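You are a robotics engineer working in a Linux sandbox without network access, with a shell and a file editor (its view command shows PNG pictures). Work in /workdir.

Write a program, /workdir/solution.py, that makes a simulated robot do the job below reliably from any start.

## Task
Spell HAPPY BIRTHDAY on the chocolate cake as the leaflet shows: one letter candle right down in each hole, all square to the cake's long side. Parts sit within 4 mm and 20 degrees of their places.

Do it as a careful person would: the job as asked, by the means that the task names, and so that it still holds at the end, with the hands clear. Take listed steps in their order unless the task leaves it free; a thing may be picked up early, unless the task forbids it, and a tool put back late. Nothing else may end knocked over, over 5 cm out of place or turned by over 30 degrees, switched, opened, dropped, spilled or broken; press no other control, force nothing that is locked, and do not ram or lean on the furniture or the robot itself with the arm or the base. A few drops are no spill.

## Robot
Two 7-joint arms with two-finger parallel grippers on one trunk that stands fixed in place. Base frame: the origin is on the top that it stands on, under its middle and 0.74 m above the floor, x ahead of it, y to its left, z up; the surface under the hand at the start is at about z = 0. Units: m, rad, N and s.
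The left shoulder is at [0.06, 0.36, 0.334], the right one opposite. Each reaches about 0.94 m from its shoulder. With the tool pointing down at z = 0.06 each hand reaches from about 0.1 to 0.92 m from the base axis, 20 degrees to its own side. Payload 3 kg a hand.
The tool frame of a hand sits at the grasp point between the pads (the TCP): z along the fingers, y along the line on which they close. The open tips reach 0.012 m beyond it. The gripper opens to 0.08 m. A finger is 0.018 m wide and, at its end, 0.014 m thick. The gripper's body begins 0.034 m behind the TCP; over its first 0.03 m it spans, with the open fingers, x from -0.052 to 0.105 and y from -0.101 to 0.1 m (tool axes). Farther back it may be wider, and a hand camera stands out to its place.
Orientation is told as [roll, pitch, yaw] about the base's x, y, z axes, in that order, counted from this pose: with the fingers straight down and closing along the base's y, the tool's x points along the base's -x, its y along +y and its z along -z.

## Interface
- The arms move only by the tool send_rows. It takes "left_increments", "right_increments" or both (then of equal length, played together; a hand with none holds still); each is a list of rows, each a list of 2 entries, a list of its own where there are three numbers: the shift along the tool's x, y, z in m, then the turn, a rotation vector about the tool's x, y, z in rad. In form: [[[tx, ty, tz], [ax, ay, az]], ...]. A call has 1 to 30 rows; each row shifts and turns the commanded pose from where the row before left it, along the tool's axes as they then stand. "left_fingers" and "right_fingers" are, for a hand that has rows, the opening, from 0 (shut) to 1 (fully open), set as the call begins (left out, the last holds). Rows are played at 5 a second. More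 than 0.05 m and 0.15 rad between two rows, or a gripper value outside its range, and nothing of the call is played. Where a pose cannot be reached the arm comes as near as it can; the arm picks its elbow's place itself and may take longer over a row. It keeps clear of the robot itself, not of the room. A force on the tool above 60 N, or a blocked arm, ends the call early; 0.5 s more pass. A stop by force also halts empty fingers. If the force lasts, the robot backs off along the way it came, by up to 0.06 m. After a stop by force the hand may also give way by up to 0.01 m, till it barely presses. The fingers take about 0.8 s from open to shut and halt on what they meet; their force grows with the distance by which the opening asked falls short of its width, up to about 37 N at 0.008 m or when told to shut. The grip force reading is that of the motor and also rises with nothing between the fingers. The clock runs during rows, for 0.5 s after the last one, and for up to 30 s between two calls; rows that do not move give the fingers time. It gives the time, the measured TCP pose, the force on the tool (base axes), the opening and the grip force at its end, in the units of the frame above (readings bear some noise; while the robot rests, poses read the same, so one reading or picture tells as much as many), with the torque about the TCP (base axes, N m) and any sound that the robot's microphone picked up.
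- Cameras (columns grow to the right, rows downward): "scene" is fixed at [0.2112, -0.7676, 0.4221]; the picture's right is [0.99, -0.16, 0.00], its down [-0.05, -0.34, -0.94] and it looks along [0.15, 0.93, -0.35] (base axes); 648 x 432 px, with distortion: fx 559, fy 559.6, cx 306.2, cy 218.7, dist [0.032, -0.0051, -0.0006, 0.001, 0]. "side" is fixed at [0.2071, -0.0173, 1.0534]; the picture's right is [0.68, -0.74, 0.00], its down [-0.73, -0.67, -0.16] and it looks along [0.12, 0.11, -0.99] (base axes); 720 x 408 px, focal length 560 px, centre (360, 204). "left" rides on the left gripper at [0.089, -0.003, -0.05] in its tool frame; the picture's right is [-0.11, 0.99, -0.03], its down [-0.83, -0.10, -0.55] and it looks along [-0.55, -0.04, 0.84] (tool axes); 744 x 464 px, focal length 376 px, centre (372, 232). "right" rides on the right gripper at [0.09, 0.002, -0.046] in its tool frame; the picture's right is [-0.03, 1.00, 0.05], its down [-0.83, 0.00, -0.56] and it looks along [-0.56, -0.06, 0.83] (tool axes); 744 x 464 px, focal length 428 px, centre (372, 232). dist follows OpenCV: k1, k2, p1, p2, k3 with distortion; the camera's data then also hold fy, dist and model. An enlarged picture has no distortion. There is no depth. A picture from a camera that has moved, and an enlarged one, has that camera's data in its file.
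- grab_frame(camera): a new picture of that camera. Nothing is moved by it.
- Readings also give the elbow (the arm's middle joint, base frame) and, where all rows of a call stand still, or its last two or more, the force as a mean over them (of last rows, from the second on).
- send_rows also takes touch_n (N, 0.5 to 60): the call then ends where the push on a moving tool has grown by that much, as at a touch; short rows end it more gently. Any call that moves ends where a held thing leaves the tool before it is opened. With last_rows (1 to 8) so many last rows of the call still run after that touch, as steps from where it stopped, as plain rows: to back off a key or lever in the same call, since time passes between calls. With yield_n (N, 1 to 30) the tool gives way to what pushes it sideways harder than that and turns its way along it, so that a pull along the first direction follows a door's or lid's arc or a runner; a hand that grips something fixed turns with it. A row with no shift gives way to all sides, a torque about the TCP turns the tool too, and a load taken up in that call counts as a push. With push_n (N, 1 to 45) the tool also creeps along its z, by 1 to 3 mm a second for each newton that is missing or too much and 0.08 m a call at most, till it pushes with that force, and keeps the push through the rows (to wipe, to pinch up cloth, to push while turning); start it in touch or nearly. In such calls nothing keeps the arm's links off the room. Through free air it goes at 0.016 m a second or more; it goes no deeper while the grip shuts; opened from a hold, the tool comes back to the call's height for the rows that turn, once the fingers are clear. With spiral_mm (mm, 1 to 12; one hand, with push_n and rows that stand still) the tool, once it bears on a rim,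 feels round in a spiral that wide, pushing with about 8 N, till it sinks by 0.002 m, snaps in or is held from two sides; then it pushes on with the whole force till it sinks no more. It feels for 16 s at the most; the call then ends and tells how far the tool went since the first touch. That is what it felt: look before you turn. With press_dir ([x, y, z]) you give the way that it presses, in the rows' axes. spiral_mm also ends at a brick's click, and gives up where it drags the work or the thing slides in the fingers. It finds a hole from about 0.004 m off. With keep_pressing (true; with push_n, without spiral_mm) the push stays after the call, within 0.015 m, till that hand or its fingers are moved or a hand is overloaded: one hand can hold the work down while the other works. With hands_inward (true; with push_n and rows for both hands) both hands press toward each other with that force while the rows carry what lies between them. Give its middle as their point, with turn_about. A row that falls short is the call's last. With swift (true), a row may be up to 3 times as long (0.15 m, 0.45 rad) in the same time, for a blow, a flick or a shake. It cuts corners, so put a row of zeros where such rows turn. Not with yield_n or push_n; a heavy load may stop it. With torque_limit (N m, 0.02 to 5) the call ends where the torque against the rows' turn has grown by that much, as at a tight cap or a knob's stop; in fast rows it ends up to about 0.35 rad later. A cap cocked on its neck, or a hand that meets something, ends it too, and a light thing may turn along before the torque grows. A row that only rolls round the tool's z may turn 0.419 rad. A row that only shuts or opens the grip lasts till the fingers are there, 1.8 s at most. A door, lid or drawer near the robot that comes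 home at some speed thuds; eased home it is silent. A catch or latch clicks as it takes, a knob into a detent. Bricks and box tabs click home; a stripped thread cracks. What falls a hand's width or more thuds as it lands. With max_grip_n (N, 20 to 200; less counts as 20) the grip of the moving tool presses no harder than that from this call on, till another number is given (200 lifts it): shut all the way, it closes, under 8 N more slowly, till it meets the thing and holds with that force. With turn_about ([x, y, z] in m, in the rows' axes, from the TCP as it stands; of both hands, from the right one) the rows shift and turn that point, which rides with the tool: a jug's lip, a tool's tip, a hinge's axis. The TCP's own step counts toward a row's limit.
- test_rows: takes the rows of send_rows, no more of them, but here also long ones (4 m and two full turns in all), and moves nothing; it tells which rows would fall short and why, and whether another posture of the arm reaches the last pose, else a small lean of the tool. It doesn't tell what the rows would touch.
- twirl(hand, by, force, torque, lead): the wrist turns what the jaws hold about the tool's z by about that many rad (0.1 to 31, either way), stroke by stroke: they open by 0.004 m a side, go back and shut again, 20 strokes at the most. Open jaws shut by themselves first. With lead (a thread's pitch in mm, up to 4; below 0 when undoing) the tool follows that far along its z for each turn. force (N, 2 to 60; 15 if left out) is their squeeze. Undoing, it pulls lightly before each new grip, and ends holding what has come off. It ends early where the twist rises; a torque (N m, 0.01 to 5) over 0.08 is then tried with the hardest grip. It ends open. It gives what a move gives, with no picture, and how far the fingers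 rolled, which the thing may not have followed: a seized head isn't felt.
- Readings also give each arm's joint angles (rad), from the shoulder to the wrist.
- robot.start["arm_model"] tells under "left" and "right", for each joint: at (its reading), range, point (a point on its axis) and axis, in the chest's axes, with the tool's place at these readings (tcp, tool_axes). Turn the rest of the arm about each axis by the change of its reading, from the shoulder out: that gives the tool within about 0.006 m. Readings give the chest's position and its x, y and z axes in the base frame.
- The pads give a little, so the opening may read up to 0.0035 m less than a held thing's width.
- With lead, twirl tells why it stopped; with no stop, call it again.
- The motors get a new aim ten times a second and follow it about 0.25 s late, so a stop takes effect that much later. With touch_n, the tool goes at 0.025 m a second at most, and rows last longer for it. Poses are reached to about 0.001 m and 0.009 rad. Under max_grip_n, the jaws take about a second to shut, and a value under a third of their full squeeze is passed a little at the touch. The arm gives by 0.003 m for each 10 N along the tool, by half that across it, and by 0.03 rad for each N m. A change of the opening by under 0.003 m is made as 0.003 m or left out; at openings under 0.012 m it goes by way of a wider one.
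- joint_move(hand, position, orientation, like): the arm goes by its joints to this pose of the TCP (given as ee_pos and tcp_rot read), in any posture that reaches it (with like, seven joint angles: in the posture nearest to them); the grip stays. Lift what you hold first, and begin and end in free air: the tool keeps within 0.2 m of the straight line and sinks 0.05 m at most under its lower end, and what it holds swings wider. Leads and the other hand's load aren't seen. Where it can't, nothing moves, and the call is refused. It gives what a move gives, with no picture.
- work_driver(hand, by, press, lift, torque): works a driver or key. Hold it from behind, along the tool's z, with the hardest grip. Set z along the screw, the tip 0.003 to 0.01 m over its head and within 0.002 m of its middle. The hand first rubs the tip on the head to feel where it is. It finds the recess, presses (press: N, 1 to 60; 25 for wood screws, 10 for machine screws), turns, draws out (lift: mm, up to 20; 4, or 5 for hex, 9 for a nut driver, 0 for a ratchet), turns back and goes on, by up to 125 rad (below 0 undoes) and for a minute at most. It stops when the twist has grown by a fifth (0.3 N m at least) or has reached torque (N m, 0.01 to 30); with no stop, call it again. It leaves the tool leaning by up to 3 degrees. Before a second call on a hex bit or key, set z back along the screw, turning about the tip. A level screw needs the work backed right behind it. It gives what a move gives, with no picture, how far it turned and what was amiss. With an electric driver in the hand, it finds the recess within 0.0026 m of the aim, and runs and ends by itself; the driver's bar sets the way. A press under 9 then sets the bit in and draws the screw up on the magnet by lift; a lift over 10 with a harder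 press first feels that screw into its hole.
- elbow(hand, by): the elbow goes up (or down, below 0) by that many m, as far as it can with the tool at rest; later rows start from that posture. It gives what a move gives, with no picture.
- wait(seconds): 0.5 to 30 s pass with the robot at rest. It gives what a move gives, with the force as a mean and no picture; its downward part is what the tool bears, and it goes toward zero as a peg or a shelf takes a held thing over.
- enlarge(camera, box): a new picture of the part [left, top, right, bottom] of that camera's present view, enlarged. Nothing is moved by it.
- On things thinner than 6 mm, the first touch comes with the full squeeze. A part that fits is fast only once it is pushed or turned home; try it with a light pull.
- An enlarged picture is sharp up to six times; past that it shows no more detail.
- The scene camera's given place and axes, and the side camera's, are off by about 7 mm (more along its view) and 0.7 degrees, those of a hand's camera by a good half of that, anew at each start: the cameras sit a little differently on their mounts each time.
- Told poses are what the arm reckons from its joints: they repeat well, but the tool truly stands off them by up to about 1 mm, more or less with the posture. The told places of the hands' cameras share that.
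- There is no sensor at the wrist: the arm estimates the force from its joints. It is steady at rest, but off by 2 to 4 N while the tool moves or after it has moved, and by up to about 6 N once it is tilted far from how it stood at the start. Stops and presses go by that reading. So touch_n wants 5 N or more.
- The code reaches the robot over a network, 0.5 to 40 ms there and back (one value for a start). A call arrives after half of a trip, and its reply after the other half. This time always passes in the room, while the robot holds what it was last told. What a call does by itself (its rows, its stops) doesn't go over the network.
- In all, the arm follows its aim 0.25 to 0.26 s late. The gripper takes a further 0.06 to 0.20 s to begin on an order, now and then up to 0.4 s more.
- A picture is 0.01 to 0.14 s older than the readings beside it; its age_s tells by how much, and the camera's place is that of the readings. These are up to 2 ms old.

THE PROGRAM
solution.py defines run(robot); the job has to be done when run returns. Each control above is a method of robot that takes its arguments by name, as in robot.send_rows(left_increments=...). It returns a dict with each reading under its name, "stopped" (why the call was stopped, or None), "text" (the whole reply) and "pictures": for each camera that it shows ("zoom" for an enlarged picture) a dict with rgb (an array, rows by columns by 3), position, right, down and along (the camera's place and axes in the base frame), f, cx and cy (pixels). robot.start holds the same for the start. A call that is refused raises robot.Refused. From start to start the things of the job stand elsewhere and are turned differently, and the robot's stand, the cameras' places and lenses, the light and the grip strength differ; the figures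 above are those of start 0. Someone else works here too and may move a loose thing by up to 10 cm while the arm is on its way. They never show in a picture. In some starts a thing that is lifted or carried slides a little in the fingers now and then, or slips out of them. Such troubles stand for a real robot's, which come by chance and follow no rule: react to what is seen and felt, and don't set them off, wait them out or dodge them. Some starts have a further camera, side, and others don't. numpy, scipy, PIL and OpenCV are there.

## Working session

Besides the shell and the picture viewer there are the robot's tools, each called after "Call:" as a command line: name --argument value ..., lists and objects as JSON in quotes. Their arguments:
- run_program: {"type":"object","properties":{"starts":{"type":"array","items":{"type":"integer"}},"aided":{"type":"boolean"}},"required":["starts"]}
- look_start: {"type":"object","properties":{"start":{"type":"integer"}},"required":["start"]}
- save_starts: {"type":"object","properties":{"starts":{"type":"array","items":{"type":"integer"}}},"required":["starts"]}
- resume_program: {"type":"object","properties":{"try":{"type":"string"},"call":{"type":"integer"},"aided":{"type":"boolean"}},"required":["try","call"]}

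Start 0 reads:
t: 0.0
left_ee_pos: [0.4795, 0.2888, 0.3046]
left_tcp_rot: [0.0, 0.0, 0.0]
left_ft_force: [0.0, 0.0, 0.0]
left_wrist_torque: [0.0, 0.0, 0.0]
left_width: 0.0799
left_grip_force: 0.0
left_joint angles: [0.105, -0.335, 0.061, 2.505, 0.024, 0.974, 0.15]
left_elbow: [0.0329, 0.3581, 0.66]
right_ee_pos: [0.5754, -0.095, 0.3711]
right_tcp_rot: [0.0, 0.0, 0.001]
right_ft_force: [0.0, 0.0, 0.0]
right_wrist_torque: [0.0, 0.0, 0.0]
right_width: 0.0799
right_grip_force: 0.0
right_joint angles: [0.386, 0.07, 0.093, 1.881, -0.007, 1.192, 0.478]
right_elbow: [0.1539, -0.3141, 0.644]
chest position: [0.0002, 0.0, 0.3341]
chest axes: [[1.0, 0.0005, 0.0], [-0.0005, 1.0, 0.0], [0.0, 0.0, 1.0]]
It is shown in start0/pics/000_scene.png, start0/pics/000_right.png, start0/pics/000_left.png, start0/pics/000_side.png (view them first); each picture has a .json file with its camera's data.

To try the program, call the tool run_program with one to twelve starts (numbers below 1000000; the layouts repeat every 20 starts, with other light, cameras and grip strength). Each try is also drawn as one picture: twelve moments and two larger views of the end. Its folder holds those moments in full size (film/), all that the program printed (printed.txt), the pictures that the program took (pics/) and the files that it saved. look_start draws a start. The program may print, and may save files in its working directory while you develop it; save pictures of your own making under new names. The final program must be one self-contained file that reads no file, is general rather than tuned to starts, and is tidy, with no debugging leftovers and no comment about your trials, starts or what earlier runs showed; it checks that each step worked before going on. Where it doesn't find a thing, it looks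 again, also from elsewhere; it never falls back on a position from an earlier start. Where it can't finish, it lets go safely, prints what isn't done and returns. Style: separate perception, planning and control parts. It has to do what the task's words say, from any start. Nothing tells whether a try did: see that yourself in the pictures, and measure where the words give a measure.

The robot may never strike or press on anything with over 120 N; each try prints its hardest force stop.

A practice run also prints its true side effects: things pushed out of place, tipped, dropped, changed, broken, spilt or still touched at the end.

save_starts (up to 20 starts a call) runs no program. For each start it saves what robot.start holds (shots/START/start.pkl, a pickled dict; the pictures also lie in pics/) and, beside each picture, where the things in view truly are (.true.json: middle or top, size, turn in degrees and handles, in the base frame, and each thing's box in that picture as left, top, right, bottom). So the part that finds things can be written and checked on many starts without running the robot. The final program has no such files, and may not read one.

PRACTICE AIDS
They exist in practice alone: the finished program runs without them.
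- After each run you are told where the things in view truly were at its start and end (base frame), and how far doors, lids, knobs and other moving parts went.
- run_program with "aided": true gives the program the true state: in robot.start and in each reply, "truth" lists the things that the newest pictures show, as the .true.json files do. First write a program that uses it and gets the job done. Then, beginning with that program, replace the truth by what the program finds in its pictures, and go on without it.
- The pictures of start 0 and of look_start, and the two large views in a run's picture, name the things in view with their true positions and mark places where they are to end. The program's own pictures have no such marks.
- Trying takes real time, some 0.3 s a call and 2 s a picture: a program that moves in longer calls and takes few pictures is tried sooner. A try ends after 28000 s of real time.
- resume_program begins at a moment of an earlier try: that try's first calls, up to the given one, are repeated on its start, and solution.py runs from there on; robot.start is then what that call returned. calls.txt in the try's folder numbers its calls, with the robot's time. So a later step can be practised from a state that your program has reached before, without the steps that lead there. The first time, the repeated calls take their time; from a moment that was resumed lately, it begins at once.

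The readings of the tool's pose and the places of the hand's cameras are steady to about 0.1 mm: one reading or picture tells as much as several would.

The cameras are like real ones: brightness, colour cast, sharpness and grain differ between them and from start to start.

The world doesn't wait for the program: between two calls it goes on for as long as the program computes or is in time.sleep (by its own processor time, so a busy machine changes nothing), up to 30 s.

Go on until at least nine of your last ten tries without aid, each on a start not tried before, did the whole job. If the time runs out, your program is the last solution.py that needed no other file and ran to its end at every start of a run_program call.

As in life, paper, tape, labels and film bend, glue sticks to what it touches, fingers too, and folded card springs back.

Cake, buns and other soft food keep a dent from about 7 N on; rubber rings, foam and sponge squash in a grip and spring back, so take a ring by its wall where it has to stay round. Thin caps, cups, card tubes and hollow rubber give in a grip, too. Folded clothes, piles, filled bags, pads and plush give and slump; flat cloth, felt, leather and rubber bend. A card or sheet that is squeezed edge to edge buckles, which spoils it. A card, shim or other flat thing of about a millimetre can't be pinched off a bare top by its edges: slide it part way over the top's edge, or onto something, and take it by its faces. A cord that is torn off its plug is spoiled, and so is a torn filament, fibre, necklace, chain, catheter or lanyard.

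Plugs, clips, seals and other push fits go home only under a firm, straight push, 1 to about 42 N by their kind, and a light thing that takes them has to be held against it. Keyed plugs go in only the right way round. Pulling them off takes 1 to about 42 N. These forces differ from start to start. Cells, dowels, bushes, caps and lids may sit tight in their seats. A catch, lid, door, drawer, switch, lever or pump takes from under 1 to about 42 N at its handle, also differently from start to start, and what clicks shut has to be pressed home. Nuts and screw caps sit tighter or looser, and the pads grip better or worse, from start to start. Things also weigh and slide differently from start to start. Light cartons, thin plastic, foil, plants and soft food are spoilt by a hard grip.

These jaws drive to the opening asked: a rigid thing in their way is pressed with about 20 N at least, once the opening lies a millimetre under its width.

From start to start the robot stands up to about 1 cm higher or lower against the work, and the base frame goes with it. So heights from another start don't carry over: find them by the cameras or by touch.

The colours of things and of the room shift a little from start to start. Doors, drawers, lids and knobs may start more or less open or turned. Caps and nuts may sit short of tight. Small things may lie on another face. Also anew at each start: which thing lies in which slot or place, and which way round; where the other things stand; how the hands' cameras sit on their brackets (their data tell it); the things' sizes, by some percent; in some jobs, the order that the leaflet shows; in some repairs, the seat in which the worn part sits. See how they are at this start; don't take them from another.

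```bash
cd /workdir && ls -laR . | head -50 && for f in start0/pics/*.json; do echo $f; cat $f; echo; done; nproc; free -g; python3 -c "import cv2, scipy, numpy; print(cv2.__version__, scipy.__version__, numpy.__version__)"
```

```text
.:
total 16
drwxr-xr-x  4 agent agent 4096 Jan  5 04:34 .
drwxr-xr-x 22 root  root  4096 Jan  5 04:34 ..
drwxr-xr-x  2 agent agent 4096 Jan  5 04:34 pics
drwxr-xr-x  3 agent agent 4096 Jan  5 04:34 start0

./pics:
total 8
drwxr-xr-x 2 agent agent 4096 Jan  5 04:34 .
drwxr-xr-x 4 agent agent 4096 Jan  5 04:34 ..

./start0:
total 12
drwxr-xr-x 3 agent agent 4096 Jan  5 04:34 .
drwxr-xr-x 4 agent agent 4096 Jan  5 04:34 ..
drwxr-xr-x 2 agent agent 4096 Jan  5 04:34 pics

./start0/pics:
total 1936
drwxr-xr-x 2 agent agent   4096 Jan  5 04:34 .
drwxr-xr-x 3 agent agent   4096 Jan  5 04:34 ..
-rw-r--r-- 1 agent agent    199 Jan  1  1970 000_left.json
-rw-r--r-- 1 agent agent 550912 Jan  1  1970 000_left.png
-rw-r--r-- 1 agent agent    200 Jan  1  1970 000_right.json
-rw-r--r-- 1 agent agent 512174 Jan  1  1970 000_right.png
-rw-r--r-- 1 agent agent    274 Jan  1  1970 000_scene.json
-rw-r--r-- 1 agent agent 429883 Jan  1  1970 000_scene.png
-rw-r--r-- 1 agent agent    199 Jan  1  1970 000_side.json
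-rw-r--r-- 1 agent agent 457705 Jan  1  1970 000_side.png
start0/pics/000_left.json
{"position": [0.3903, 0.2856, 0.3548], "right": [0.1072, 0.9938, 0.0281], "down": [0.8312, -0.1051, 0.5459], "along": [0.5456, -0.0353, -0.8373], "f": 375.8, "cx": 372.0, "cy": 232.0, "age_s": 0.095}
start0/pics/000_right.json
{"position": [0.4853, -0.0927, 0.4168], "right": [0.0305, 0.9981, -0.0537], "down": [0.8293, 0.0047, 0.5588], "along": [0.5579, -0.0616, -0.8276], "f": 428.5, "cx": 372.0, "cy": 232.0, "age_s": 0.079}
start0/pics/000_scene.json
{"position": [0.2112, -0.7676, 0.4221], "right": [0.9878, -0.156, 0.0], "down": [-0.0541, -0.3424, -0.938], "along": [0.1463, 0.9265, -0.3467], "f": 559.0, "cx": 306.2, "cy": 218.7, "fy": 559.6, "dist": [0.032, -0.0051, -0.0006, 0.001, 0], "model": "radial", "age_s": 0.086}
start0/pics/000_side.json
{"position": [0.2071, -0.0173, 1.0534], "right": [0.6766, -0.7363, 0.0], "down": [-0.7273, -0.6683, -0.1563], "along": [0.1151, 0.1057, -0.9877], "f": 560.5, "cx": 360.0, "cy": 204.0, "age_s": 0.085}
2
               total        used        free      shared  buff/cache   available
Mem:               3           0           3           0           0           3
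Swap:              0           0           0
4.12.0 1.16.1 2.3.5
```

View /workdir/start0/pics/000_scene.png

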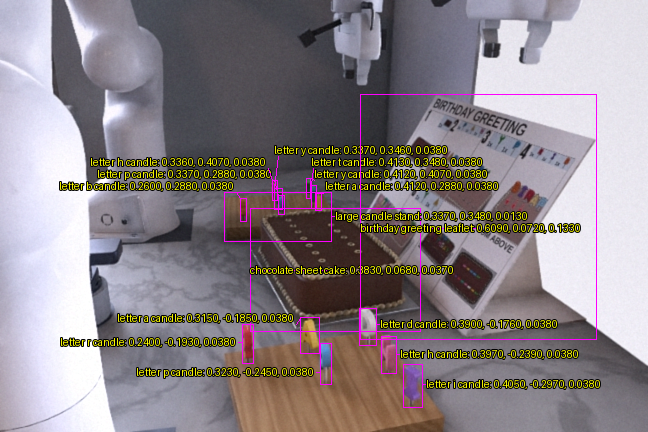

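View /workdir/start0/pics/000_right.png

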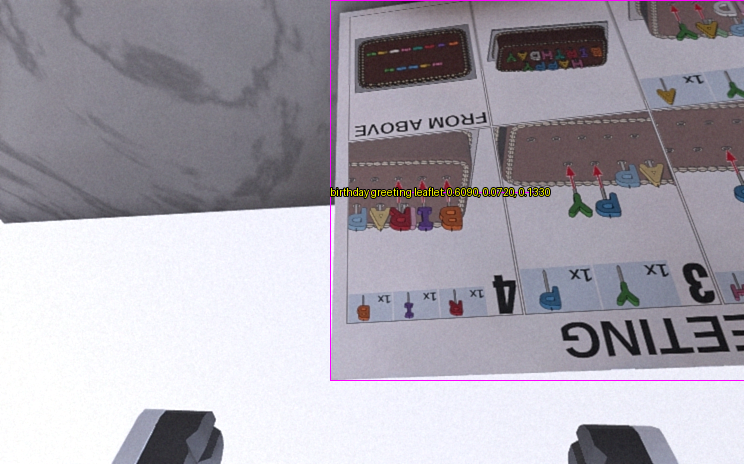

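View /workdir/start0/pics/000_left.png

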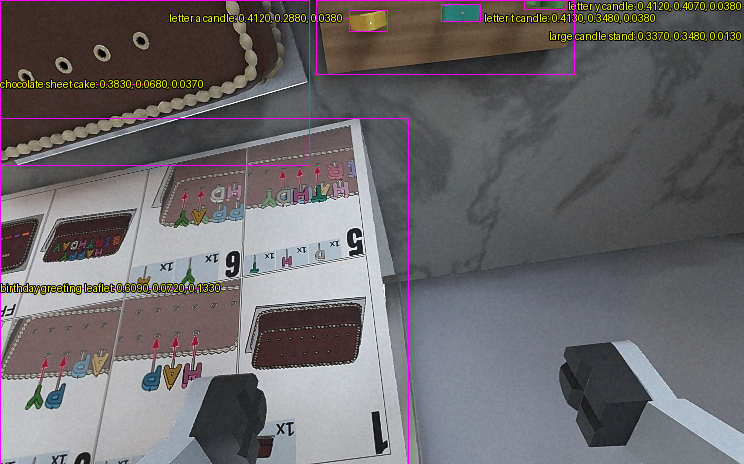

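View /workdir/start0/pics/000_side.png

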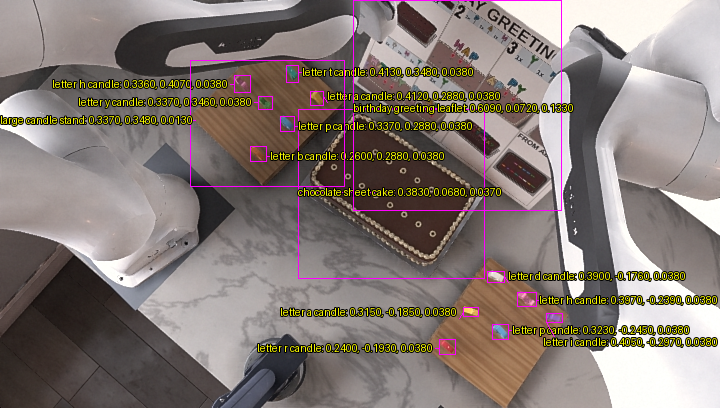

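Call:
save_starts --starts '[0,1,2,3,4,5,6,7,8,9,10,11,12,13,14,15,16,17,18,19]'

```text
shots/0: start.pkl, pics/000_scene.true.json, pics/000_right.true.json, pics/000_left.true.json, pics/000_side.true.json
shots/1: start.pkl, pics/000_scene.true.json, pics/000_right.true.json, pics/000_left.true.json, pics/000_side.true.json
shots/2: start.pkl, pics/000_scene.true.json, pics/000_right.true.json, pics/000_left.true.json, pics/000_side.true.json
shots/3: start.pkl, pics/000_scene.true.json, pics/000_right.true.json, pics/000_left.true.json, pics/000_side.true.json
shots/4: start.pkl, pics/000_scene.true.json, pics/000_right.true.json, pics/000_left.true.json, pics/000_side.true.json
shots/5: start.pkl, pics/000_scene.true.json, pics/000_right.true.json, pics/000_left.true.json, pics/000_side.true.json
shots/6: start.pkl, pics/000_scene.true.json, pics/000_right.true.json, pics/000_left.true.json, pics/000_side.true.json
shots/7: start.pkl, pics/000_scene.true.json, pics/000_right.true.json, pics/000_left.true.json, pics/000_side.true.json
shots/8: start.pkl, pics/000_scene.true.json, pics/000_right.true.json, pics/000_left.true.json, pics/000_side.true.json
shots/9: start.pkl, pics/000_scene.true.json, pics/000_right.true.json, pics/000_left.true.json, pics/000_side.true.json
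shots/10: start.pkl, pics/000_scene.true.json, pics/000_right.true.json, pics/000_left.true.json, pics/000_side.true.json
shots/11: start.pkl, pics/000_scene.true.json, pics/000_right.true.json, pics/000_left.true.json, pics/000_side.true.json
shots/12: start.pkl, pics/000_scene.true.json, pics/000_right.true.json, pics/000_left.true.json, pics/000_side.true.json
shots/13: start.pkl, pics/000_scene.true.json, pics/000_right.true.json, pics/000_left.true.json, pics/000_side.true.json
shots/14: start.pkl, pics/000_scene.true.json, pics/000_right.true.json, pics/000_left.true.json, pics/000_side.true.json
shots/15: start.pkl, pics/000_scene.true.json, pics/000_right.true.json, pics/000_left.true.json, pics/000_side.true.json
shots/16: start.pkl, pics/000_scene.true.json, pics/000_right.true.json, pics/000_left.true.json, pics/000_side.true.json
shots/17: start.pkl, pics/000_scene.true.json, pics/000_right.true.json, pics/000_left.true.json, pics/000_side.true.json
shots/18: start.pkl, pics/000_scene.true.json, pics/000_right.true.json, pics/000_left.true.json, pics/000_side.true.json
shots/19: start.pkl, pics/000_scene.true.json, pics/000_right.true.json, pics/000_left.true.json, pics/000_side.true.json
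```

```bash
cd /workdir && ls -R . | head -60
```

```text
.:
pics
shots
start0

./pics:

./shots:
0
1
10
11
12
13
14
15
16
17
18
19
2
3
4
5
6
7
8
9

./shots/0:
pics
start.pkl

./shots/0/pics:
000_left.json
000_left.png
000_left.true.json
000_right.json
000_right.png
000_right.true.json
000_scene.json
000_scene.png
000_scene.true.json
000_side.json
000_side.png
000_side.true.json

./shots/1:
pics
start.pkl

./shots/1/pics:
000_left.json
000_left.png
000_left.true.json
000_right.json
000_right.png
000_right.true.json
000_scene.json
000_scene.png
```

```bash
cd /workdir && cat shots/0/pics/000_scene.true.json; echo; python3 -c "
import pickle
s=pickle.load(open('shots/0/start.pkl','rb'))
for k,v in s.items():
    if k=='pictures':
        for c,p in v.items(): print(c,{a:(b if a!='rgb' else b.shape) for a,b in p.items()})
    else: print(k,':',v)
"
```

```text
{"time_s": 0.0, "things": [{"name": "chocolate sheet cake", "centre": [0.383, 0.068, 0.037], "size": [0.3, 0.192, 0.074], "yaw": -81.0, "tilt": 0, "foot_top_z": [0.0, 0.074], "box": [250, 208, 420, 331]}, {"name": "letter h candle", "centre": [0.397, -0.239, 0.038], "size": [0.025, 0.009, 0.063], "yaw": -90.0, "tilt": 3, "foot_top_z": [0.005, 0.07], "box": [381, 336, 396, 373]}, {"name": "letter a candle", "centre": [0.412, 0.288, 0.038], "size": [0.026, 0.009, 0.063], "yaw": -88.0, "tilt": 3, "foot_top_z": [0.005, 0.07], "box": [315, 193, 321, 210]}, {"name": "letter p candle", "centre": [0.323, -0.245, 0.038], "size": [0.025, 0.009, 0.063], "yaw": -94.0, "tilt": 3, "foot_top_z": [0.005, 0.07], "box": [320, 343, 331, 384]}, {"name": "letter p candle", "centre": [0.337, 0.288, 0.038], "size": [0.025, 0.009, 0.063], "yaw": -89.0, "tilt": 3, "foot_top_z": [0.005, 0.07], "box": [278, 195, 284, 214]}, {"name": "letter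 y candle", "centre": [0.412, 0.407, 0.038], "size": [0.025, 0.009, 0.063], "yaw": -102.0, "tilt": 3, "foot_top_z": [0.005, 0.07], "box": [306, 178, 310, 198]}, {"name": "letter b candle", "centre": [0.26, 0.288, 0.038], "size": [0.025, 0.009, 0.063], "yaw": -85.0, "tilt": 3, "foot_top_z": [0.005, 0.07], "box": [240, 198, 246, 221]}, {"name": "letter i candle", "centre": [0.405, -0.297, 0.038], "size": [0.017, 0.009, 0.063], "yaw": -70.0, "tilt": 2, "foot_top_z": [0.006, 0.07], "box": [403, 364, 422, 407]}, {"name": "letter r candle", "centre": [0.24, -0.193, 0.038], "size": [0.025, 0.009, 0.063], "yaw": -87.0, "tilt": 3, "foot_top_z": [0.005, 0.07], "box": [242, 324, 253, 363]}, {"name": "letter t candle", "centre": [0.413, 0.348, 0.038], "size": [0.025, 0.009, 0.063], "yaw": -95.0, "tilt": 3, "foot_top_z": [0.005, 0.07], "box": [311, 185, 316, 208]}, {"name": "letter h candle", "centre": [0.336, 0.407, 0.038], "size": [0.025, 0.009, 0.063], "yaw": -92.0, "tilt": 3, "foot_top_z": [0.005, 0.07], "box": [272, 180, 277, 200]}, {"name": "letter d candle", "centre": [0.39, -0.176, 0.038], "size": [0.025, 0.009, 0.063], "yaw": -73.0, "tilt": 3, "foot_top_z": [0.005, 0.07], "box": [359, 308, 376, 345]}, {"name": "letter a candle", "centre": [0.315, -0.185, 0.038], "size": [0.026, 0.009, 0.063], "yaw": -64.0, "tilt": 3, "foot_top_z": [0.005, 0.07], "box": [300, 317, 319, 353]}, {"name": "letter y candle", "centre": [0.337, 0.346, 0.038], "size": [0.025, 0.009, 0.063], "yaw": -81.0, "tilt": 3, "foot_top_z": [0.005, 0.07], "box": [274, 188, 282, 209]}, {"name": "large candle stand", "centre": [0.337, 0.348, 0.013], "size": [0.192, 0.223, 0.026], "yaw": -90.0, "tilt": 0, "foot_top_z": [0.0, 0.026], "box": [224, 192, 331, 241]}, {"name": "birthday greeting leaflet", "centre": [0.609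, 0.072, 0.133], "size": [0.42, 0.193, 0.265], "yaw": -84.0, "tilt": 0, "foot_top_z": [0.0, 0.265], "box": [360, 94, 596, 339]}]}
stopped : None
text : t: 0.0
left_ee_pos: [0.4795, 0.2888, 0.3046]
left_tcp_rot: [0.0, 0.0, 0.0]
left_ft_force: [0.0, 0.0, 0.0]
left_wrist_torque: [0.0, 0.0, 0.0]
left_width: 0.0799
left_grip_force: 0.0
left_joint angles: [0.105, -0.335, 0.061, 2.505, 0.024, 0.974, 0.15]
left_elbow: [0.0329, 0.3581, 0.66]
right_ee_pos: [0.5754, -0.095, 0.3711]
right_tcp_rot: [0.0, 0.0, 0.001]
right_ft_force: [0.0, 0.0, 0.0]
right_wrist_torque: [0.0, 0.0, 0.0]
right_width: 0.0799
right_grip_force: 0.0
right_joint angles: [0.386, 0.07, 0.093, 1.881, -0.007, 1.192, 0.478]
right_elbow: [0.1539, -0.3141, 0.644]
chest position: [0.0002, 0.0, 0.3341]
chest axes: [[1.0, 0.0005, 0.0], [-0.0005, 1.0, 0.0], [0.0, 0.0, 1.0]]
t : 0.0
left_ee_pos : [0.4795, 0.2888, 0.3046]
left_tcp_rot : [0.0, 0.0, 0.0]
left_ft_force : [0.0, 0.0, 0.0]
left_wrist_torque : [0.0, 0.0, 0.0]
left_width : 0.0799
left_grip_force : 0.0
left_joint angles : [0.105, -0.335, 0.061, 2.505, 0.024, 0.974, 0.15]
left_elbow : [0.0329, 0.3581, 0.66]
right_ee_pos : [0.5754, -0.095, 0.3711]
right_tcp_rot : [0.0, 0.0, 0.001]
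right_ft_force : [0.0, 0.0, 0.0]
right_wrist_torque : [0.0, 0.0, 0.0]
right_width : 0.0799
right_grip_force : 0.0
right_joint angles : [0.386, 0.07, 0.093, 1.881, -0.007, 1.192, 0.478]
right_elbow : [0.1539, -0.3141, 0.644]
chest position : [0.0002, 0.0, 0.3341]
chest axes : [[1.0, 0.0005, 0.0], [-0.0005, 1.0, 0.0], [0.0, 0.0, 1.0]]
scene {'position': array([ 0.2112, -0.7676,  0.4221]), 'right': array([ 0.9878, -0.156 ,  0.    ]), 'down': array([-0.0541, -0.3424, -0.938 ]), 'along': array([ 0.1463,  0.9265, -0.3467]), 'f': 559.0, 'cx': 306.2, 'cy': 218.7, 'fy': 559.6, 'dist': array([ 0.032 , -0.0051, -0.0006,  0.001 ,  0.    ]), 'model': 'radial', 'age_s': 0.086, 'rgb': (432, 648, 3)}
right {'position': array([ 0.4853, -0.0927,  0.4168]), 'right': array([ 0.0305,  0.9981, -0.0537]), 'down': array([0.8293, 0.0047, 0.5588]), 'along': array([ 0.5579, -0.0616, -0.8276]), 'f': 428.5, 'cx': 372.0, 'cy': 232.0, 'age_s': 0.079, 'rgb': (464, 744, 3)}
left {'position': array([0.3903, 0.2856, 0.3548]), 'right': array([0.1072, 0.9938, 0.0281]), 'down': array([ 0.8312, -0.1051,  0.5459]), 'along': array([ 0.5456, -0.0353, -0.8373]), 'f': 375.8, 'cx': 372.0, 'cy': 232.0, 'age_s': 0.095, 'rgb': (464, 744, 3)}
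side {'position': array([ 0.2071, -0.0173,  1.0534]), 'right': array([ 0.6766, -0.7363,  0.    ]), 'down': array([-0.7273, -0.6683, -0.1563]), 'along': array([ 0.1151,  0.1057, -0.9877]), 'f': 560.5, 'cx': 360.0, 'cy': 204.0, 'age_s': 0.085, 'rgb': (408, 720, 3)}
arm_model : {'left': {'at': [0.10507, -0.33598, 0.06144, 2.50402, 0.02409, 0.97337, 0.14957], 'range': [[-2.86234, 2.86234], [-1.72788, 1.72788], [-2.86234, 2.86234], [0.10472, 3.03687], [-2.86234, 2.86234], [-0.57596, 3.12414], [-3.64774, 2.07694]], 'point': [[0.06, 0.36, 0.0], [0.06, 0.36, 0.0], [-0.0436, 0.3709, 0.2984], [0.0332, 0.3577, 0.3255], [0.3927, 0.3017, 0.1776], [0.3927, 0.3017, 0.1776], [0.4797, 0.2886, 0.0706]], 'axis': [[0.0, 0.0, -1.0], [0.1048, 0.9945, 0.0], [0.3278, -0.0345, -0.9441], [0.1622, 0.9865, 0.0202], [-0.8175, 0.1229, 0.5627], [0.1489, 0.9889, 0.0003], [0.0002, -0.0003, 1.0]], 'slides': [False, False, False, False, False, False, False], 'tcp': [0.4797, 0.2886, -0.0294], 'tool_axes': [[-1.0, -0.0003, 0.0002], [-0.0003, 1.0, 0.0003], [-0.0002, 0.0003, -1.0]]}, 'right': {'at': [0.38537, 0.06929, 0.09198, 1.88112, -0.00716, 1.19154, 0.47822], 'range': [[-2.86234, 2.86234], [-1.72788, 1.72788], [-2.86234, 2.86234], [0.10472, 3.03687], [-2.86234, 2.86234], [-0.57596, 3.12414], [-3.64774, 2.07694]], 'point': [[0.06, -0.36, 0.0], [0.06, -0.36, 0.0], [0.0803, -0.3518, 0.3153], [0.1534, -0.3139, 0.3096], [0.4972, -0.1357, 0.244], [0.4972, -0.1357, 0.244], [0.5753, -0.0952, 0.137]], 'axis': [[0.0, 0.0, 1.0], [-0.3759, 0.9267, 0.0], [0.0642, 0.026, 0.9976], [-0.4592, 0.8883, 0.0064], [0.8241, 0.4287, -0.3704], [-0.4616, 0.8871, -0.0003], [0.0001, -0.0003, -1.0]], 'slides': [False, False, False, False, False, False, False], 'tcp': [0.5753, -0.0952, 0.037], 'tool_axes': [[-1.0, -0.0015, -0.0001],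 [-0.0015, 1.0, -0.0003], [0.0001, -0.0003, -1.0]]}}
```

```bash
cd /workdir && mkdir -p tmp && python3 -c "
import cv2,numpy as np
for k in range(2):
    ims=[cv2.resize(cv2.imread(f'shots/{i}/pics/000_scene.png'),(486,324)) for i in range(k*12,min(20,k*12+12))]
    while len(ims)<12: ims.append(ims[0]*0)
    cv2.imwrite(f'tmp/scenes{k}.png',np.vstack([np.hstack(ims[r*4:r*4+4]) for r in range(3)]))
"
```

```text
(no output)
```

View /workdir/tmp/scenes0.png

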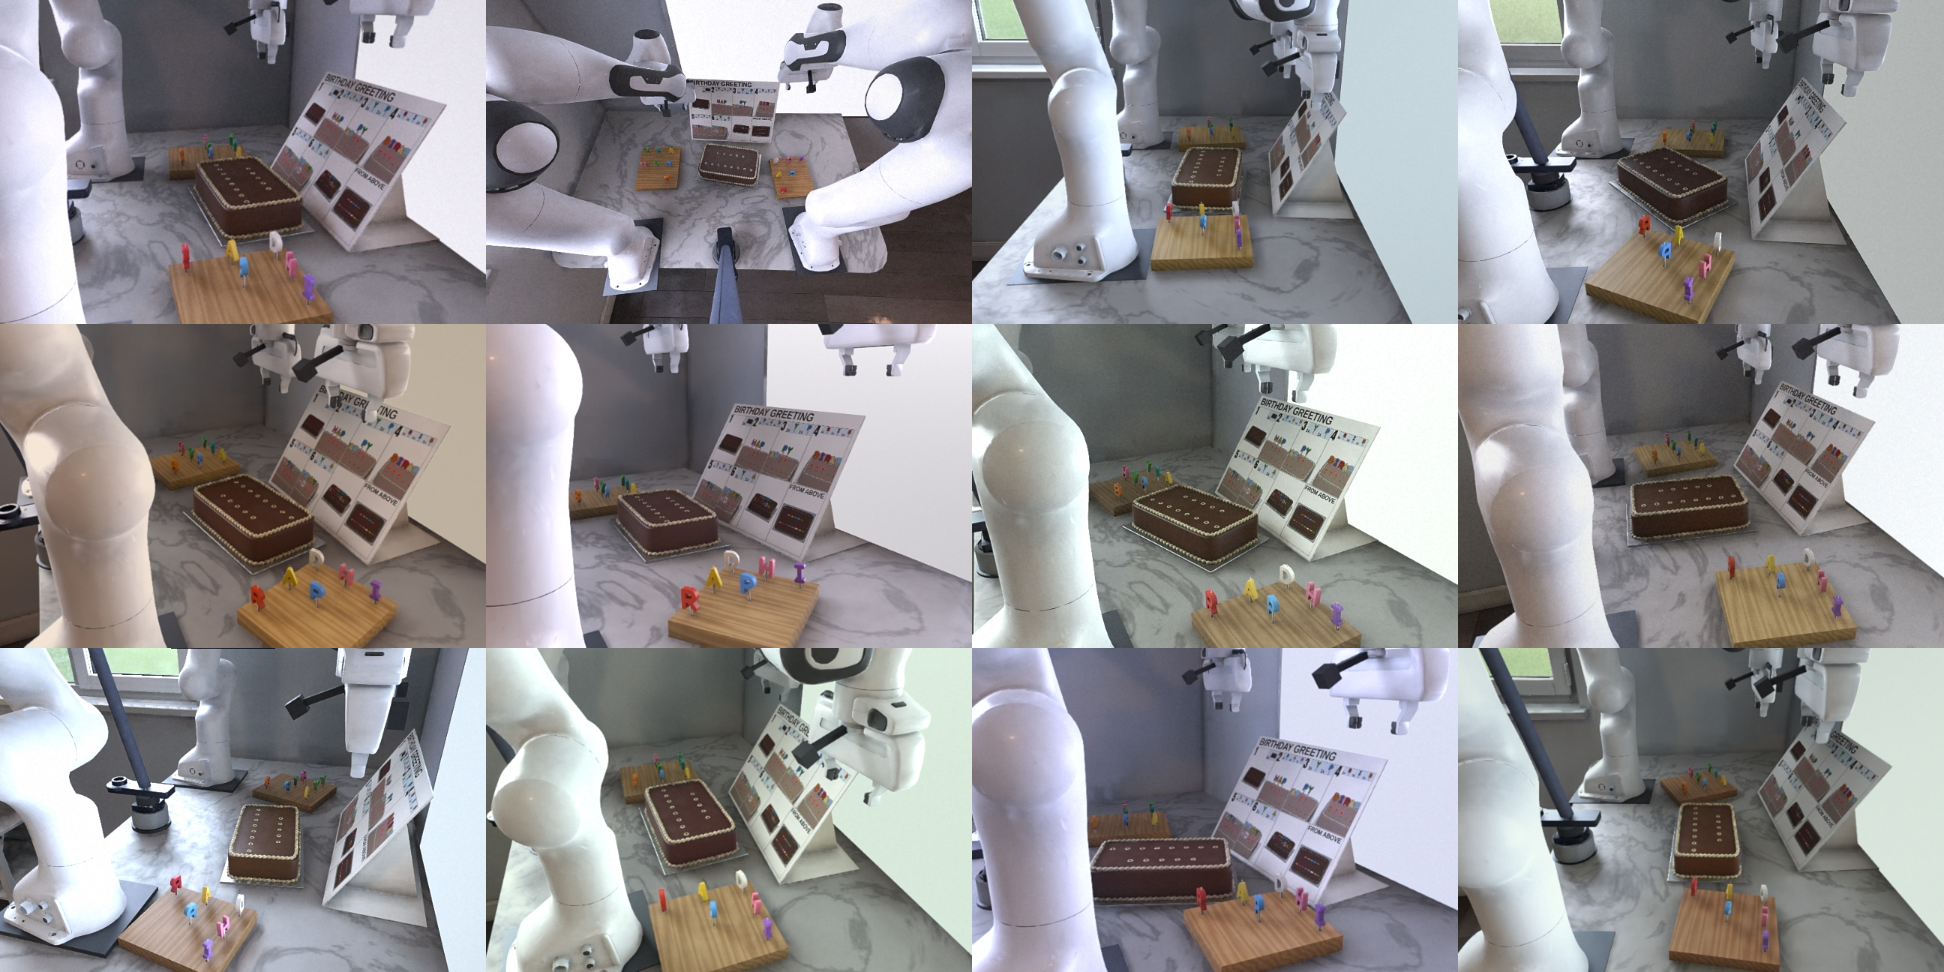

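```bash
cd /workdir && cat > tmp/tab.py <<'E'
import json,glob,pickle,sys
import numpy as np
for i in map(int,sys.argv[1:]):
    th={}
    for f in glob.glob(f'shots/{i}/pics/*.true.json'):
        for t in json.load(open(f))['things']:
            th[(t['name'],tuple(t.get('centre',t.get('top'))))]=t
    s=pickle.load(open(f'shots/{i}/start.pkl','rb'))
    print('==',i,list(s['pictures']), 'L',s['left_ee_pos'],s['left_tcp_rot'],'R',s['right_ee_pos'],s['right_tcp_rot'],'chest',s['chest position'])
    print('   ',{c:(p['rgb'].shape[:2],p['f'],'dist' in p) for c,p in s['pictures'].items() if c in('left','right')})
    for t in th.values():
        if 'letter' not in t['name']: print('  ',t['name'][:14],t['centre'],t['size'],t['yaw'],t['foot_top_z'])
    print('  ',' '.join(f"{t['name'][7]}{'L' if t['centre'][1]>0.05 else 'R'}{t['yaw']:.0f}" for t in th.values() if 'letter' in t['name']), {tuple(t['size']) for t in th.values() if 'letter h' in t['name']})
E
python3 tmp/tab.py $(seq 0 19)
```

```text
== 0 ['scene', 'right', 'left', 'side'] L [0.4795, 0.2888, 0.3046] [0.0, 0.0, 0.0] R [0.5754, -0.095, 0.3711] [0.0, 0.0, 0.001] chest [0.0002, 0.0, 0.3341]
    {'right': ((464, 744), 428.5, False), 'left': ((464, 744), 375.8, False)}
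   chocolate shee [0.383, 0.068, 0.037] [0.3, 0.192, 0.074] -81.0 [0.0, 0.074]
   large candle s [0.337, 0.348, 0.013] [0.192, 0.223, 0.026] -90.0 [0.0, 0.026]
   birthday greet [0.609, 0.072, 0.133] [0.42, 0.193, 0.265] -84.0 [0.0, 0.265]
   hR-90 aL-88 pR-94 pL-89 yL-102 bL-85 iR-70 rR-87 tL-95 hL-92 dR-73 aR-64 yL-81 {(0.025, 0.009, 0.063)}
== 1 ['scene', 'right', 'left', 'side'] L [0.5328, 0.1734, 0.2668] [0.0, 0.0, 0.0] R [0.5871, -0.3572, 0.2846] [0.0, 0.0, 0.0] chest [-0.0003, -0.0001, 0.3339]
    {'right': ((464, 744), 386.5, False), 'left': ((464, 744), 386.1, False)}
   chocolate shee [0.382, -0.046, 0.029] [0.298, 0.191, 0.073] -105.0 [-0.008, 0.065]
   large candle s [0.4, 0.294, 0.005] [0.191, 0.221, 0.026] -93.0 [-0.008, 0.018]
   birthday greet [0.628, -0.08, 0.125] [0.42, 0.193, 0.265] -98.0 [-0.008, 0.257]
   hR-95 aL-91 pR-99 pL-102 yL-105 bL-88 iR-88 rR-92 tL-98 hL-95 dR-86 aR-81 yL-84 {(0.025, 0.009, 0.063)}
== 2 ['scene', 'right', 'left', 'side'] L [0.522, 0.1993, 0.2705] [0.0, 0.002, -0.001] R [0.5047, -0.2414, 0.2963] [0.0, 0.002, 0.0] chest [-0.0001, 0.0001, 0.334]
    {'right': ((464, 744), 364.9, False), 'left': ((464, 744), 396.9, False)}
   chocolate shee [0.286, -0.051, 0.036] [0.297, 0.191, 0.073] -98.0 [-0.001, 0.072]
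   birthday greet [0.553, -0.03, 0.132] [0.42, 0.193, 0.265] -96.0 [-0.001, 0.264]
   large candle s [0.296, 0.332, 0.012] [0.191, 0.221, 0.026] -88.0 [-0.001, 0.025]
   hR-97 aL-86 pR-101 pL-97 yL-100 bL-83 iR-90 rR-94 tL-93 hL-90 dR-79 aR-83 yL-79 {(0.025, 0.009, 0.063)}
== 3 ['scene', 'right', 'left', 'side'] L [0.572, 0.2548, 0.3007] [0.0, 0.0, 0.0] R [0.6084, -0.2088, 0.3337] [0.0, 0.0, 0.0] chest [-0.0, 0.0001, 0.3342]
    {'right': ((464, 744), 440.5, False), 'left': ((464, 744), 383.0, False)}
   chocolate shee [0.304, 0.025, 0.037] [0.31, 0.199, 0.077] -52.0 [-0.002, 0.075]
   birthday greet [0.604, 0.005, 0.131] [0.42, 0.193, 0.265] -97.0 [-0.002, 0.264]
   large candle s [0.363, 0.363, 0.012] [0.199, 0.231, 0.027] -98.0 [-0.002, 0.026]
   hR-121 aL-96 pR-125 pL-107 yL-110 bL-93 iR-114 rR-118 tL-103 hL-100 dR-105 aR-109 yL-89 {(0.026, 0.009, 0.066)}
== 4 ['scene', 'right', 'left', 'side'] L [0.5411, 0.1415, 0.267] [0.0, 0.0, 0.0] R [0.4853, -0.2544, 0.3135] [0.0, 0.0, 0.0] chest [-0.0002, 0.0001, 0.3339]
    {'right': ((464, 744), 389.6, False), 'left': ((464, 744), 411.5, False)}
   chocolate shee [0.384, -0.062, 0.032] [0.297, 0.19, 0.073] 101.0 [-0.005, 0.068]
   birthday greet [0.626, -0.073, 0.128] [0.42, 0.193, 0.265] -88.0 [-0.005, 0.261]
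   small candle s [0.371, -0.369, 0.008] [0.17, 0.2, 0.026] -70.0 [-0.005, 0.021]
   hR-76 aL-78 pR-71 pL-89 yL-92 bL-75 iR-69 rR-75 tL-85 hL-82 dR-58 aR-41 yL-71 {(0.025, 0.009, 0.063)}
== 5 ['scene', 'right', 'left', 'side'] L [0.4756, 0.2533, 0.3505] [0.0, 0.002, 0.002] R [0.6195, -0.2755, 0.3459] [0.0, 0.0, 0.0] chest [0.0001, 0.0002, 0.334]
    {'right': ((464, 744), 400.9, False), 'left': ((464, 744), 362.0, False)}
   chocolate shee [0.383, 0.061, 0.029] [0.278, 0.179, 0.069] -92.0 [-0.005, 0.064]
   birthday greet [0.616, -0.001, 0.128] [0.42, 0.193, 0.265] -85.0 [-0.005, 0.26]
   large candle s [0.319, 0.337, 0.007] [0.179, 0.207, 0.024] -91.0 [-0.005, 0.019]
   hR-60 aL-89 pR-66 pL-100 yL-103 bL-86 iR-53 rR-57 tL-96 hL-93 dR-40 aR-46 yL-82 {(0.023, 0.008, 0.059)}
== 6 ['scene', 'right', 'left', 'side'] L [0.585, 0.0959, 0.3501] [0.0, 0.001, 0.005] R [0.4446, -0.3109, 0.3575] [0.0, -0.001, 0.002] chest [-0.0001, 0.0001, 0.3338]
    {'right': ((464, 744), 417.0, False), 'left': ((464, 744), 443.3, False)}
   chocolate shee [0.388, -0.062, 0.032] [0.297, 0.191, 0.073] -70.0 [-0.005, 0.069]
   birthday greet [0.638, -0.075, 0.128] [0.42, 0.193, 0.265] -88.0 [-0.005, 0.261]
   small candle s [0.362, -0.436, 0.008] [0.171, 0.201, 0.026] -87.0 [-0.005, 0.022]
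   hR-93 aL-77 pR-97 pL-88 yL-91 bL-74 iR-86 rR-90 tL-84 hL-81 dR-75 aR-79 yL-70 {(0.025, 0.009, 0.063)}
== 7 ['scene', 'right', 'left', 'side'] L [0.551, 0.3086, 0.2802] [0.0, 0.0, 0.0] R [0.58, -0.1519, 0.3579] [0.0, 0.0, 0.002] chest [0.0002, -0.0001, 0.334]
    {'right': ((464, 744), 372.2, False), 'left': ((464, 744), 362.0, False)}
   chocolate shee [0.306, 0.039, 0.03] [0.306, 0.197, 0.076] -1.0 [-0.008, 0.068]
   birthday greet [0.62, 0.113, 0.125] [0.42, 0.193, 0.265] -84.0 [-0.008, 0.258]
   large candle s [0.322, 0.41, 0.006] [0.197, 0.228, 0.027] -81.0 [-0.008, 0.019]
   hR-99 aL-79 pR-100 pL-90 yL-93 bL-76 iR-92 rR-96 tL-86 hL-83 dR-82 aR-85 yL-72 {(0.026, 0.009, 0.065)}
== 8 ['scene', 'right', 'left', 'side'] L [0.583, 0.2299, 0.2749] [0.0, 0.0, 0.0] R [0.5326, -0.2785, 0.3266] [0.0, 0.0, 0.0] chest [-0.0002, -0.0, 0.3341]
    {'right': ((464, 744), 391.9, False), 'left': ((464, 744), 433.6, False)}
   chocolate shee [0.347, -0.054, 0.026] [0.284, 0.182, 0.07] -82.0 [-0.009, 0.061]
   birthday greet [0.604, -0.021, 0.123] [0.42, 0.193, 0.265] -92.0 [-0.009, 0.256]
   large candle s [0.36, 0.296, 0.003] [0.182, 0.211, 0.025] -110.0 [-0.009, 0.016]
   hR-107 aL-108 pR-111 pL-119 yL-122 bL-105 iR-106 rR-104 tL80 hL-112 dR-89 aR-93 yL64 {(0.024, 0.009, 0.06)}
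== 9 ['scene', 'right', 'left', 'side'] L [0.673, 0.0948, 0.2688] [0.0, 0.0, 0.0] R [0.4666, -0.4829, 0.286] [0.0, 0.0, 0.0] chest [0.0001, 0.0001, 0.3341]
    {'right': ((464, 744), 390.4, False), 'left': ((464, 744), 421.9, False)}
   chocolate shee [0.32, -0.093, 0.036] [0.31, 0.199, 0.077] -93.0 [-0.002, 0.075]
   small candle s [0.248, -0.435, 0.012] [0.178, 0.21, 0.027] -96.0 [-0.002, 0.025]
   birthday greet [0.555, -0.182, 0.131] [0.42, 0.193, 0.265] -100.0 [-0.002, 0.263]
   hR-102 aL-95 pR-106 pL-106 yL-109 bL-109 iR-95 rR-99 tL-102 hL-99 dR-84 aR-88 yL-88 {(0.026, 0.009, 0.066)}
== 10 ['scene', 'right', 'left', 'side'] L [0.5191, 0.1304, 0.3381] [0.0, 0.0, 0.0] R [0.5332, -0.3742, 0.3374] [0.0, 0.0, 0.0] chest [-0.0, -0.0001, 0.334]
    {'right': ((464, 744), 403.0, False), 'left': ((464, 744), 448.5, False)}
   chocolate shee [0.289, -0.072, 0.031] [0.299, 0.192, 0.074] 159.0 [-0.006, 0.068]
   birthday greet [0.585, -0.073, 0.127] [0.42, 0.193, 0.265] -85.0 [-0.006, 0.259]
   small candle s [0.373, -0.324, 0.007] [0.172, 0.202, 0.026] -92.0 [-0.006, 0.02]
   hR-98 aL-120 pR-102 pL-110 yL-113 bL-96 iR-96 rR-95 tL-106 hL-103 dR-80 aR-84 yL-92 {(0.025, 0.009, 0.063)}
== 11 ['scene', 'right', 'left', 'side'] L [0.4958, 0.313, 0.2907] [0.0, 0.0, 0.0] R [0.5169, -0.129, 0.364] [0.0, 0.0, 0.001] chest [0.0, 0.0, 0.3341]
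    {'right': ((464, 744), 402.9, False), 'left': ((464, 744), 444.6, False)}
   chocolate shee [0.338, 0.022, 0.032] [0.282, 0.181, 0.069] -91.0 [-0.003, 0.067]
   birthday greet [0.631, 0.141, 0.13] [0.42, 0.193, 0.265] -85.0 [-0.003, 0.263]
   large candle s [0.312, 0.361, 0.01] [0.181, 0.209, 0.025] -65.0 [-0.003, 0.022]
   hR-104 aL-63 pR-107 pL-79 yL-77 bL-60 iR-97 rR-100 tL-70 hL-66 dR-86 aR-89 yL-56 {(0.024, 0.009, 0.059)}
== 12 ['scene', 'right', 'left', 'side'] L [0.5292, 0.1828, 0.3277] [0.0, 0.0, 0.0] R [0.5172, -0.2257, 0.3394] [0.0, -0.002, 0.002] chest [0.0001, -0.0001, 0.3341]
    {'right': ((464, 744), 380.5, False), 'left': ((464, 744), 416.3, False)}
   chocolate shee [0.285, 0.028, 0.028] [0.302, 0.194, 0.074] -95.0 [-0.009, 0.066]
   birthday greet [0.563, -0.018, 0.124] [0.42, 0.193, 0.265] -84.0 [-0.009, 0.257]
   small candle s [0.315, -0.323, 0.004] [0.173, 0.204, 0.027] -89.0 [-0.009, 0.018]
   hR-95 aL-79 pR-99 pL-90 yL-93 bL-76 iR-88 rR-90 tL-86 hL-83 dR-77 aR-81 yL-72 {(0.026, 0.009, 0.064)}
== 13 ['scene', 'right', 'left', 'side'] L [0.4979, 0.3763, 0.3182] [0.0, 0.0, 0.0] R [0.5678, -0.079, 0.2602] [0.001, -0.002, 0.0] chest [-0.0002, 0.0, 0.334]
    {'right': ((464, 744), 356.1, False), 'left': ((464, 744), 438.9, False)}
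   chocolate shee [0.291, 0.062, 0.027] [0.289, 0.185, 0.071] -53.0 [-0.009, 0.062]
   birthday greet [0.591, 0.117, 0.124] [0.42, 0.193, 0.265] -95.0 [-0.009, 0.256]
   large candle s [0.338, 0.391, 0.004] [0.185, 0.215, 0.025] -94.0 [-0.009, 0.016]
   hR-59 aL-92 pR-63 pL-103 yL-106 bL-94 iR-54 rR-56 tL-99 hL-96 dR-41 aR-45 yL-85 {(0.024, 0.009, 0.061)}
== 14 ['scene', 'right', 'left', 'side'] L [0.6262, 0.1969, 0.3138] [0.0, 0.0, 0.002] R [0.5582, -0.2864, 0.3542] [0.0, 0.0, 0.0] chest [0.0001, -0.0, 0.3341]
    {'right': ((464, 744), 420.6, False), 'left': ((464, 744), 445.0, False)}
   chocolate shee [0.388, -0.002, 0.028] [0.298, 0.191, 0.073] -86.0 [-0.009, 0.065]
   birthday greet [0.615, 0.05, 0.124] [0.42, 0.193, 0.265] -84.0 [-0.009, 0.256]
   small candle s [0.359, -0.337, 0.004] [0.171, 0.201, 0.026] -81.0 [-0.009, 0.017]
   hR-87 aL-108 pR-91 pL-119 yL-122 bL-106 iR-80 rR-84 tL-115 hL-112 dR-69 aR-73 yL-101 {(0.025, 0.009, 0.063)}
== 15 ['scene', 'right', 'left', 'side'] L [0.4809, 0.2079, 0.299] [0.0, 0.0, 0.0] R [0.4663, -0.2366, 0.3226] [-0.002, -0.002, 0.004] chest [-0.0001, 0.0001, 0.334]
    {'right': ((464, 744), 435.5, False), 'left': ((464, 744), 402.4, False)}
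   chocolate shee [0.342, -0.021, 0.033] [0.31, 0.199, 0.077] -81.0 [-0.006, 0.071]
   birthday greet [0.591, -0.016, 0.127] [0.42, 0.193, 0.265] -89.0 [-0.006, 0.26]
   large candle s [0.327, 0.328, 0.008] [0.199, 0.231, 0.027] -115.0 [-0.006, 0.022]
   hR-82 aL-113 pR-86 pL-124 yL-127 bL-110 iR-75 rR-79 tL-121 hL-117 dR-64 aR-68 yL-106 {(0.026, 0.009, 0.066)}
== 16 ['scene', 'right', 'left', 'side'] L [0.5754, 0.202, 0.3031] [0.0, 0.0, 0.002] R [0.5024, -0.2496, 0.264] [0.0, 0.0, 0.002] chest [-0.0, 0.0001, 0.3341]
    {'right': ((464, 744), 432.2, False), 'left': ((464, 744), 441.2, False)}
   chocolate shee [0.369, -0.053, 0.029] [0.289, 0.185, 0.071] -110.0 [-0.006, 0.065]
   birthday greet [0.621, -0.1, 0.126] [0.42, 0.193, 0.265] -92.0 [-0.006, 0.259]
   small candle s [0.368, -0.382, 0.006] [0.166, 0.195, 0.025] -82.0 [-0.006, 0.019]
   hR-88 aL-90 pR-92 pL-101 yL-104 bL-84 iR-81 rR-85 tL-97 hL-94 dR-70 aR-60 yL-83 {(0.024, 0.009, 0.061)}
== 17 ['scene', 'right', 'left', 'side'] L [0.5609, 0.3405, 0.2843] [0.0, 0.0, 0.0] R [0.6724, -0.1495, 0.2863] [0.0, 0.002, 0.0] chest [0.0, 0.0001, 0.3338]
    {'right': ((464, 744), 372.8, False), 'left': ((464, 744), 402.0, False)}
   chocolate shee [0.39, 0.079, 0.034] [0.31, 0.199, 0.077] -90.0 [-0.004, 0.072]
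   birthday greet [0.639, 0.061, 0.128] [0.42, 0.193, 0.265] -88.0 [-0.004, 0.261]
   large candle s [0.336, 0.412, 0.009] [0.199, 0.231, 0.027] -91.0 [-0.004, 0.023]
   hR-93 aL-89 pR-97 pL-102 yL-103 bL-86 iR-86 rR-90 tL-96 hL-92 dR-75 aR-79 yL-82 {(0.026, 0.009, 0.066)}
== 18 ['scene', 'right', 'left', 'side'] L [0.5963, 0.2959, 0.2969] [0.0, 0.0, 0.0] R [0.535, -0.1308, 0.2994] [0.0, 0.0, 0.0] chest [-0.0, 0.0001, 0.3339]
    {'right': ((464, 744), 374.0, False), 'left': ((464, 744), 427.9, False)}
   chocolate shee [0.36, 0.051, 0.033] [0.274, 0.176, 0.067] -74.0 [0.0, 0.067]
   birthday greet [0.609, 0.014, 0.132] [0.42, 0.193, 0.265] -84.0 [0.0, 0.265]
   small candle s [0.388, -0.328, 0.012] [0.157, 0.185, 0.024] -71.0 [0.0, 0.024]
   hR-77 aL-105 pR-81 pL-111 yL-114 bL-97 iR-70 rR-74 tL-107 hL-104 dR-59 aR-63 yL-93 {(0.023, 0.008, 0.058)}
== 19 ['scene', 'right', 'left', 'side'] L [0.5235, 0.0985, 0.3499] [0.0, 0.0, 0.0] R [0.4657, -0.3118, 0.2948] [0.0, 0.0, 0.0] chest [-0.0, -0.0001, 0.3338]
    {'right': ((464, 744), 389.5, False), 'left': ((464, 744), 442.0, False)}
   chocolate shee [0.333, -0.083, 0.03] [0.275, 0.177, 0.068] -135.0 [-0.004, 0.064]
   birthday greet [0.606, 0.003, 0.129] [0.42, 0.193, 0.265] -84.0 [-0.004, 0.261]
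   small candle s [0.391, -0.418, 0.008] [0.158, 0.186, 0.024] -88.0 [-0.004, 0.02]
   hR-94 aL-114 pR-98 pL-125 yL-123 bL-111 iR-79 rR-91 tL-121 hL-118 dR-76 aR-80 yL-122 {(0.023, 0.008, 0.058)}
```

Call:
look_start --start 7

```text
t: 0.0
left_ee_pos: [0.551, 0.3086, 0.2802]
left_tcp_rot: [0.0, 0.0, 0.0]
left_ft_force: [0.0, 0.0, 0.0]
left_wrist_torque: [0.0, 0.0, 0.0]
left_width: 0.08
left_grip_force: 0.1
left_joint angles: [0.098, -0.098, 0.007, 2.325, 0.0, 0.913, 0.105]
left_elbow: [0.111, 0.354, 0.657]
right_ee_pos: [0.58, -0.1519, 0.3579]
right_tcp_rot: [0.0, 0.0, 0.002]
right_ft_force: [0.0, 0.0, 0.0]
right_wrist_torque: [0.0, 0.0, 0.0]
right_width: 0.08
right_grip_force: 0.0
right_joint angles: [0.291, 0.017, 0.091, 1.979, -0.002, 1.145, 0.38]
right_elbow: [0.142, -0.3279, 0.648]
chest position: [0.0002, -0.0001, 0.334]
chest axes: [[1.0, 0.0002, 0.0], [-0.0002, 1.0, 0.0], [0.0, 0.0, 1.0]]
pictures: runs/002_start7/pics/000_scene.png, runs/002_start7/pics/000_right.png, runs/002_start7/pics/000_left.png, runs/002_start7/pics/000_side.png
```

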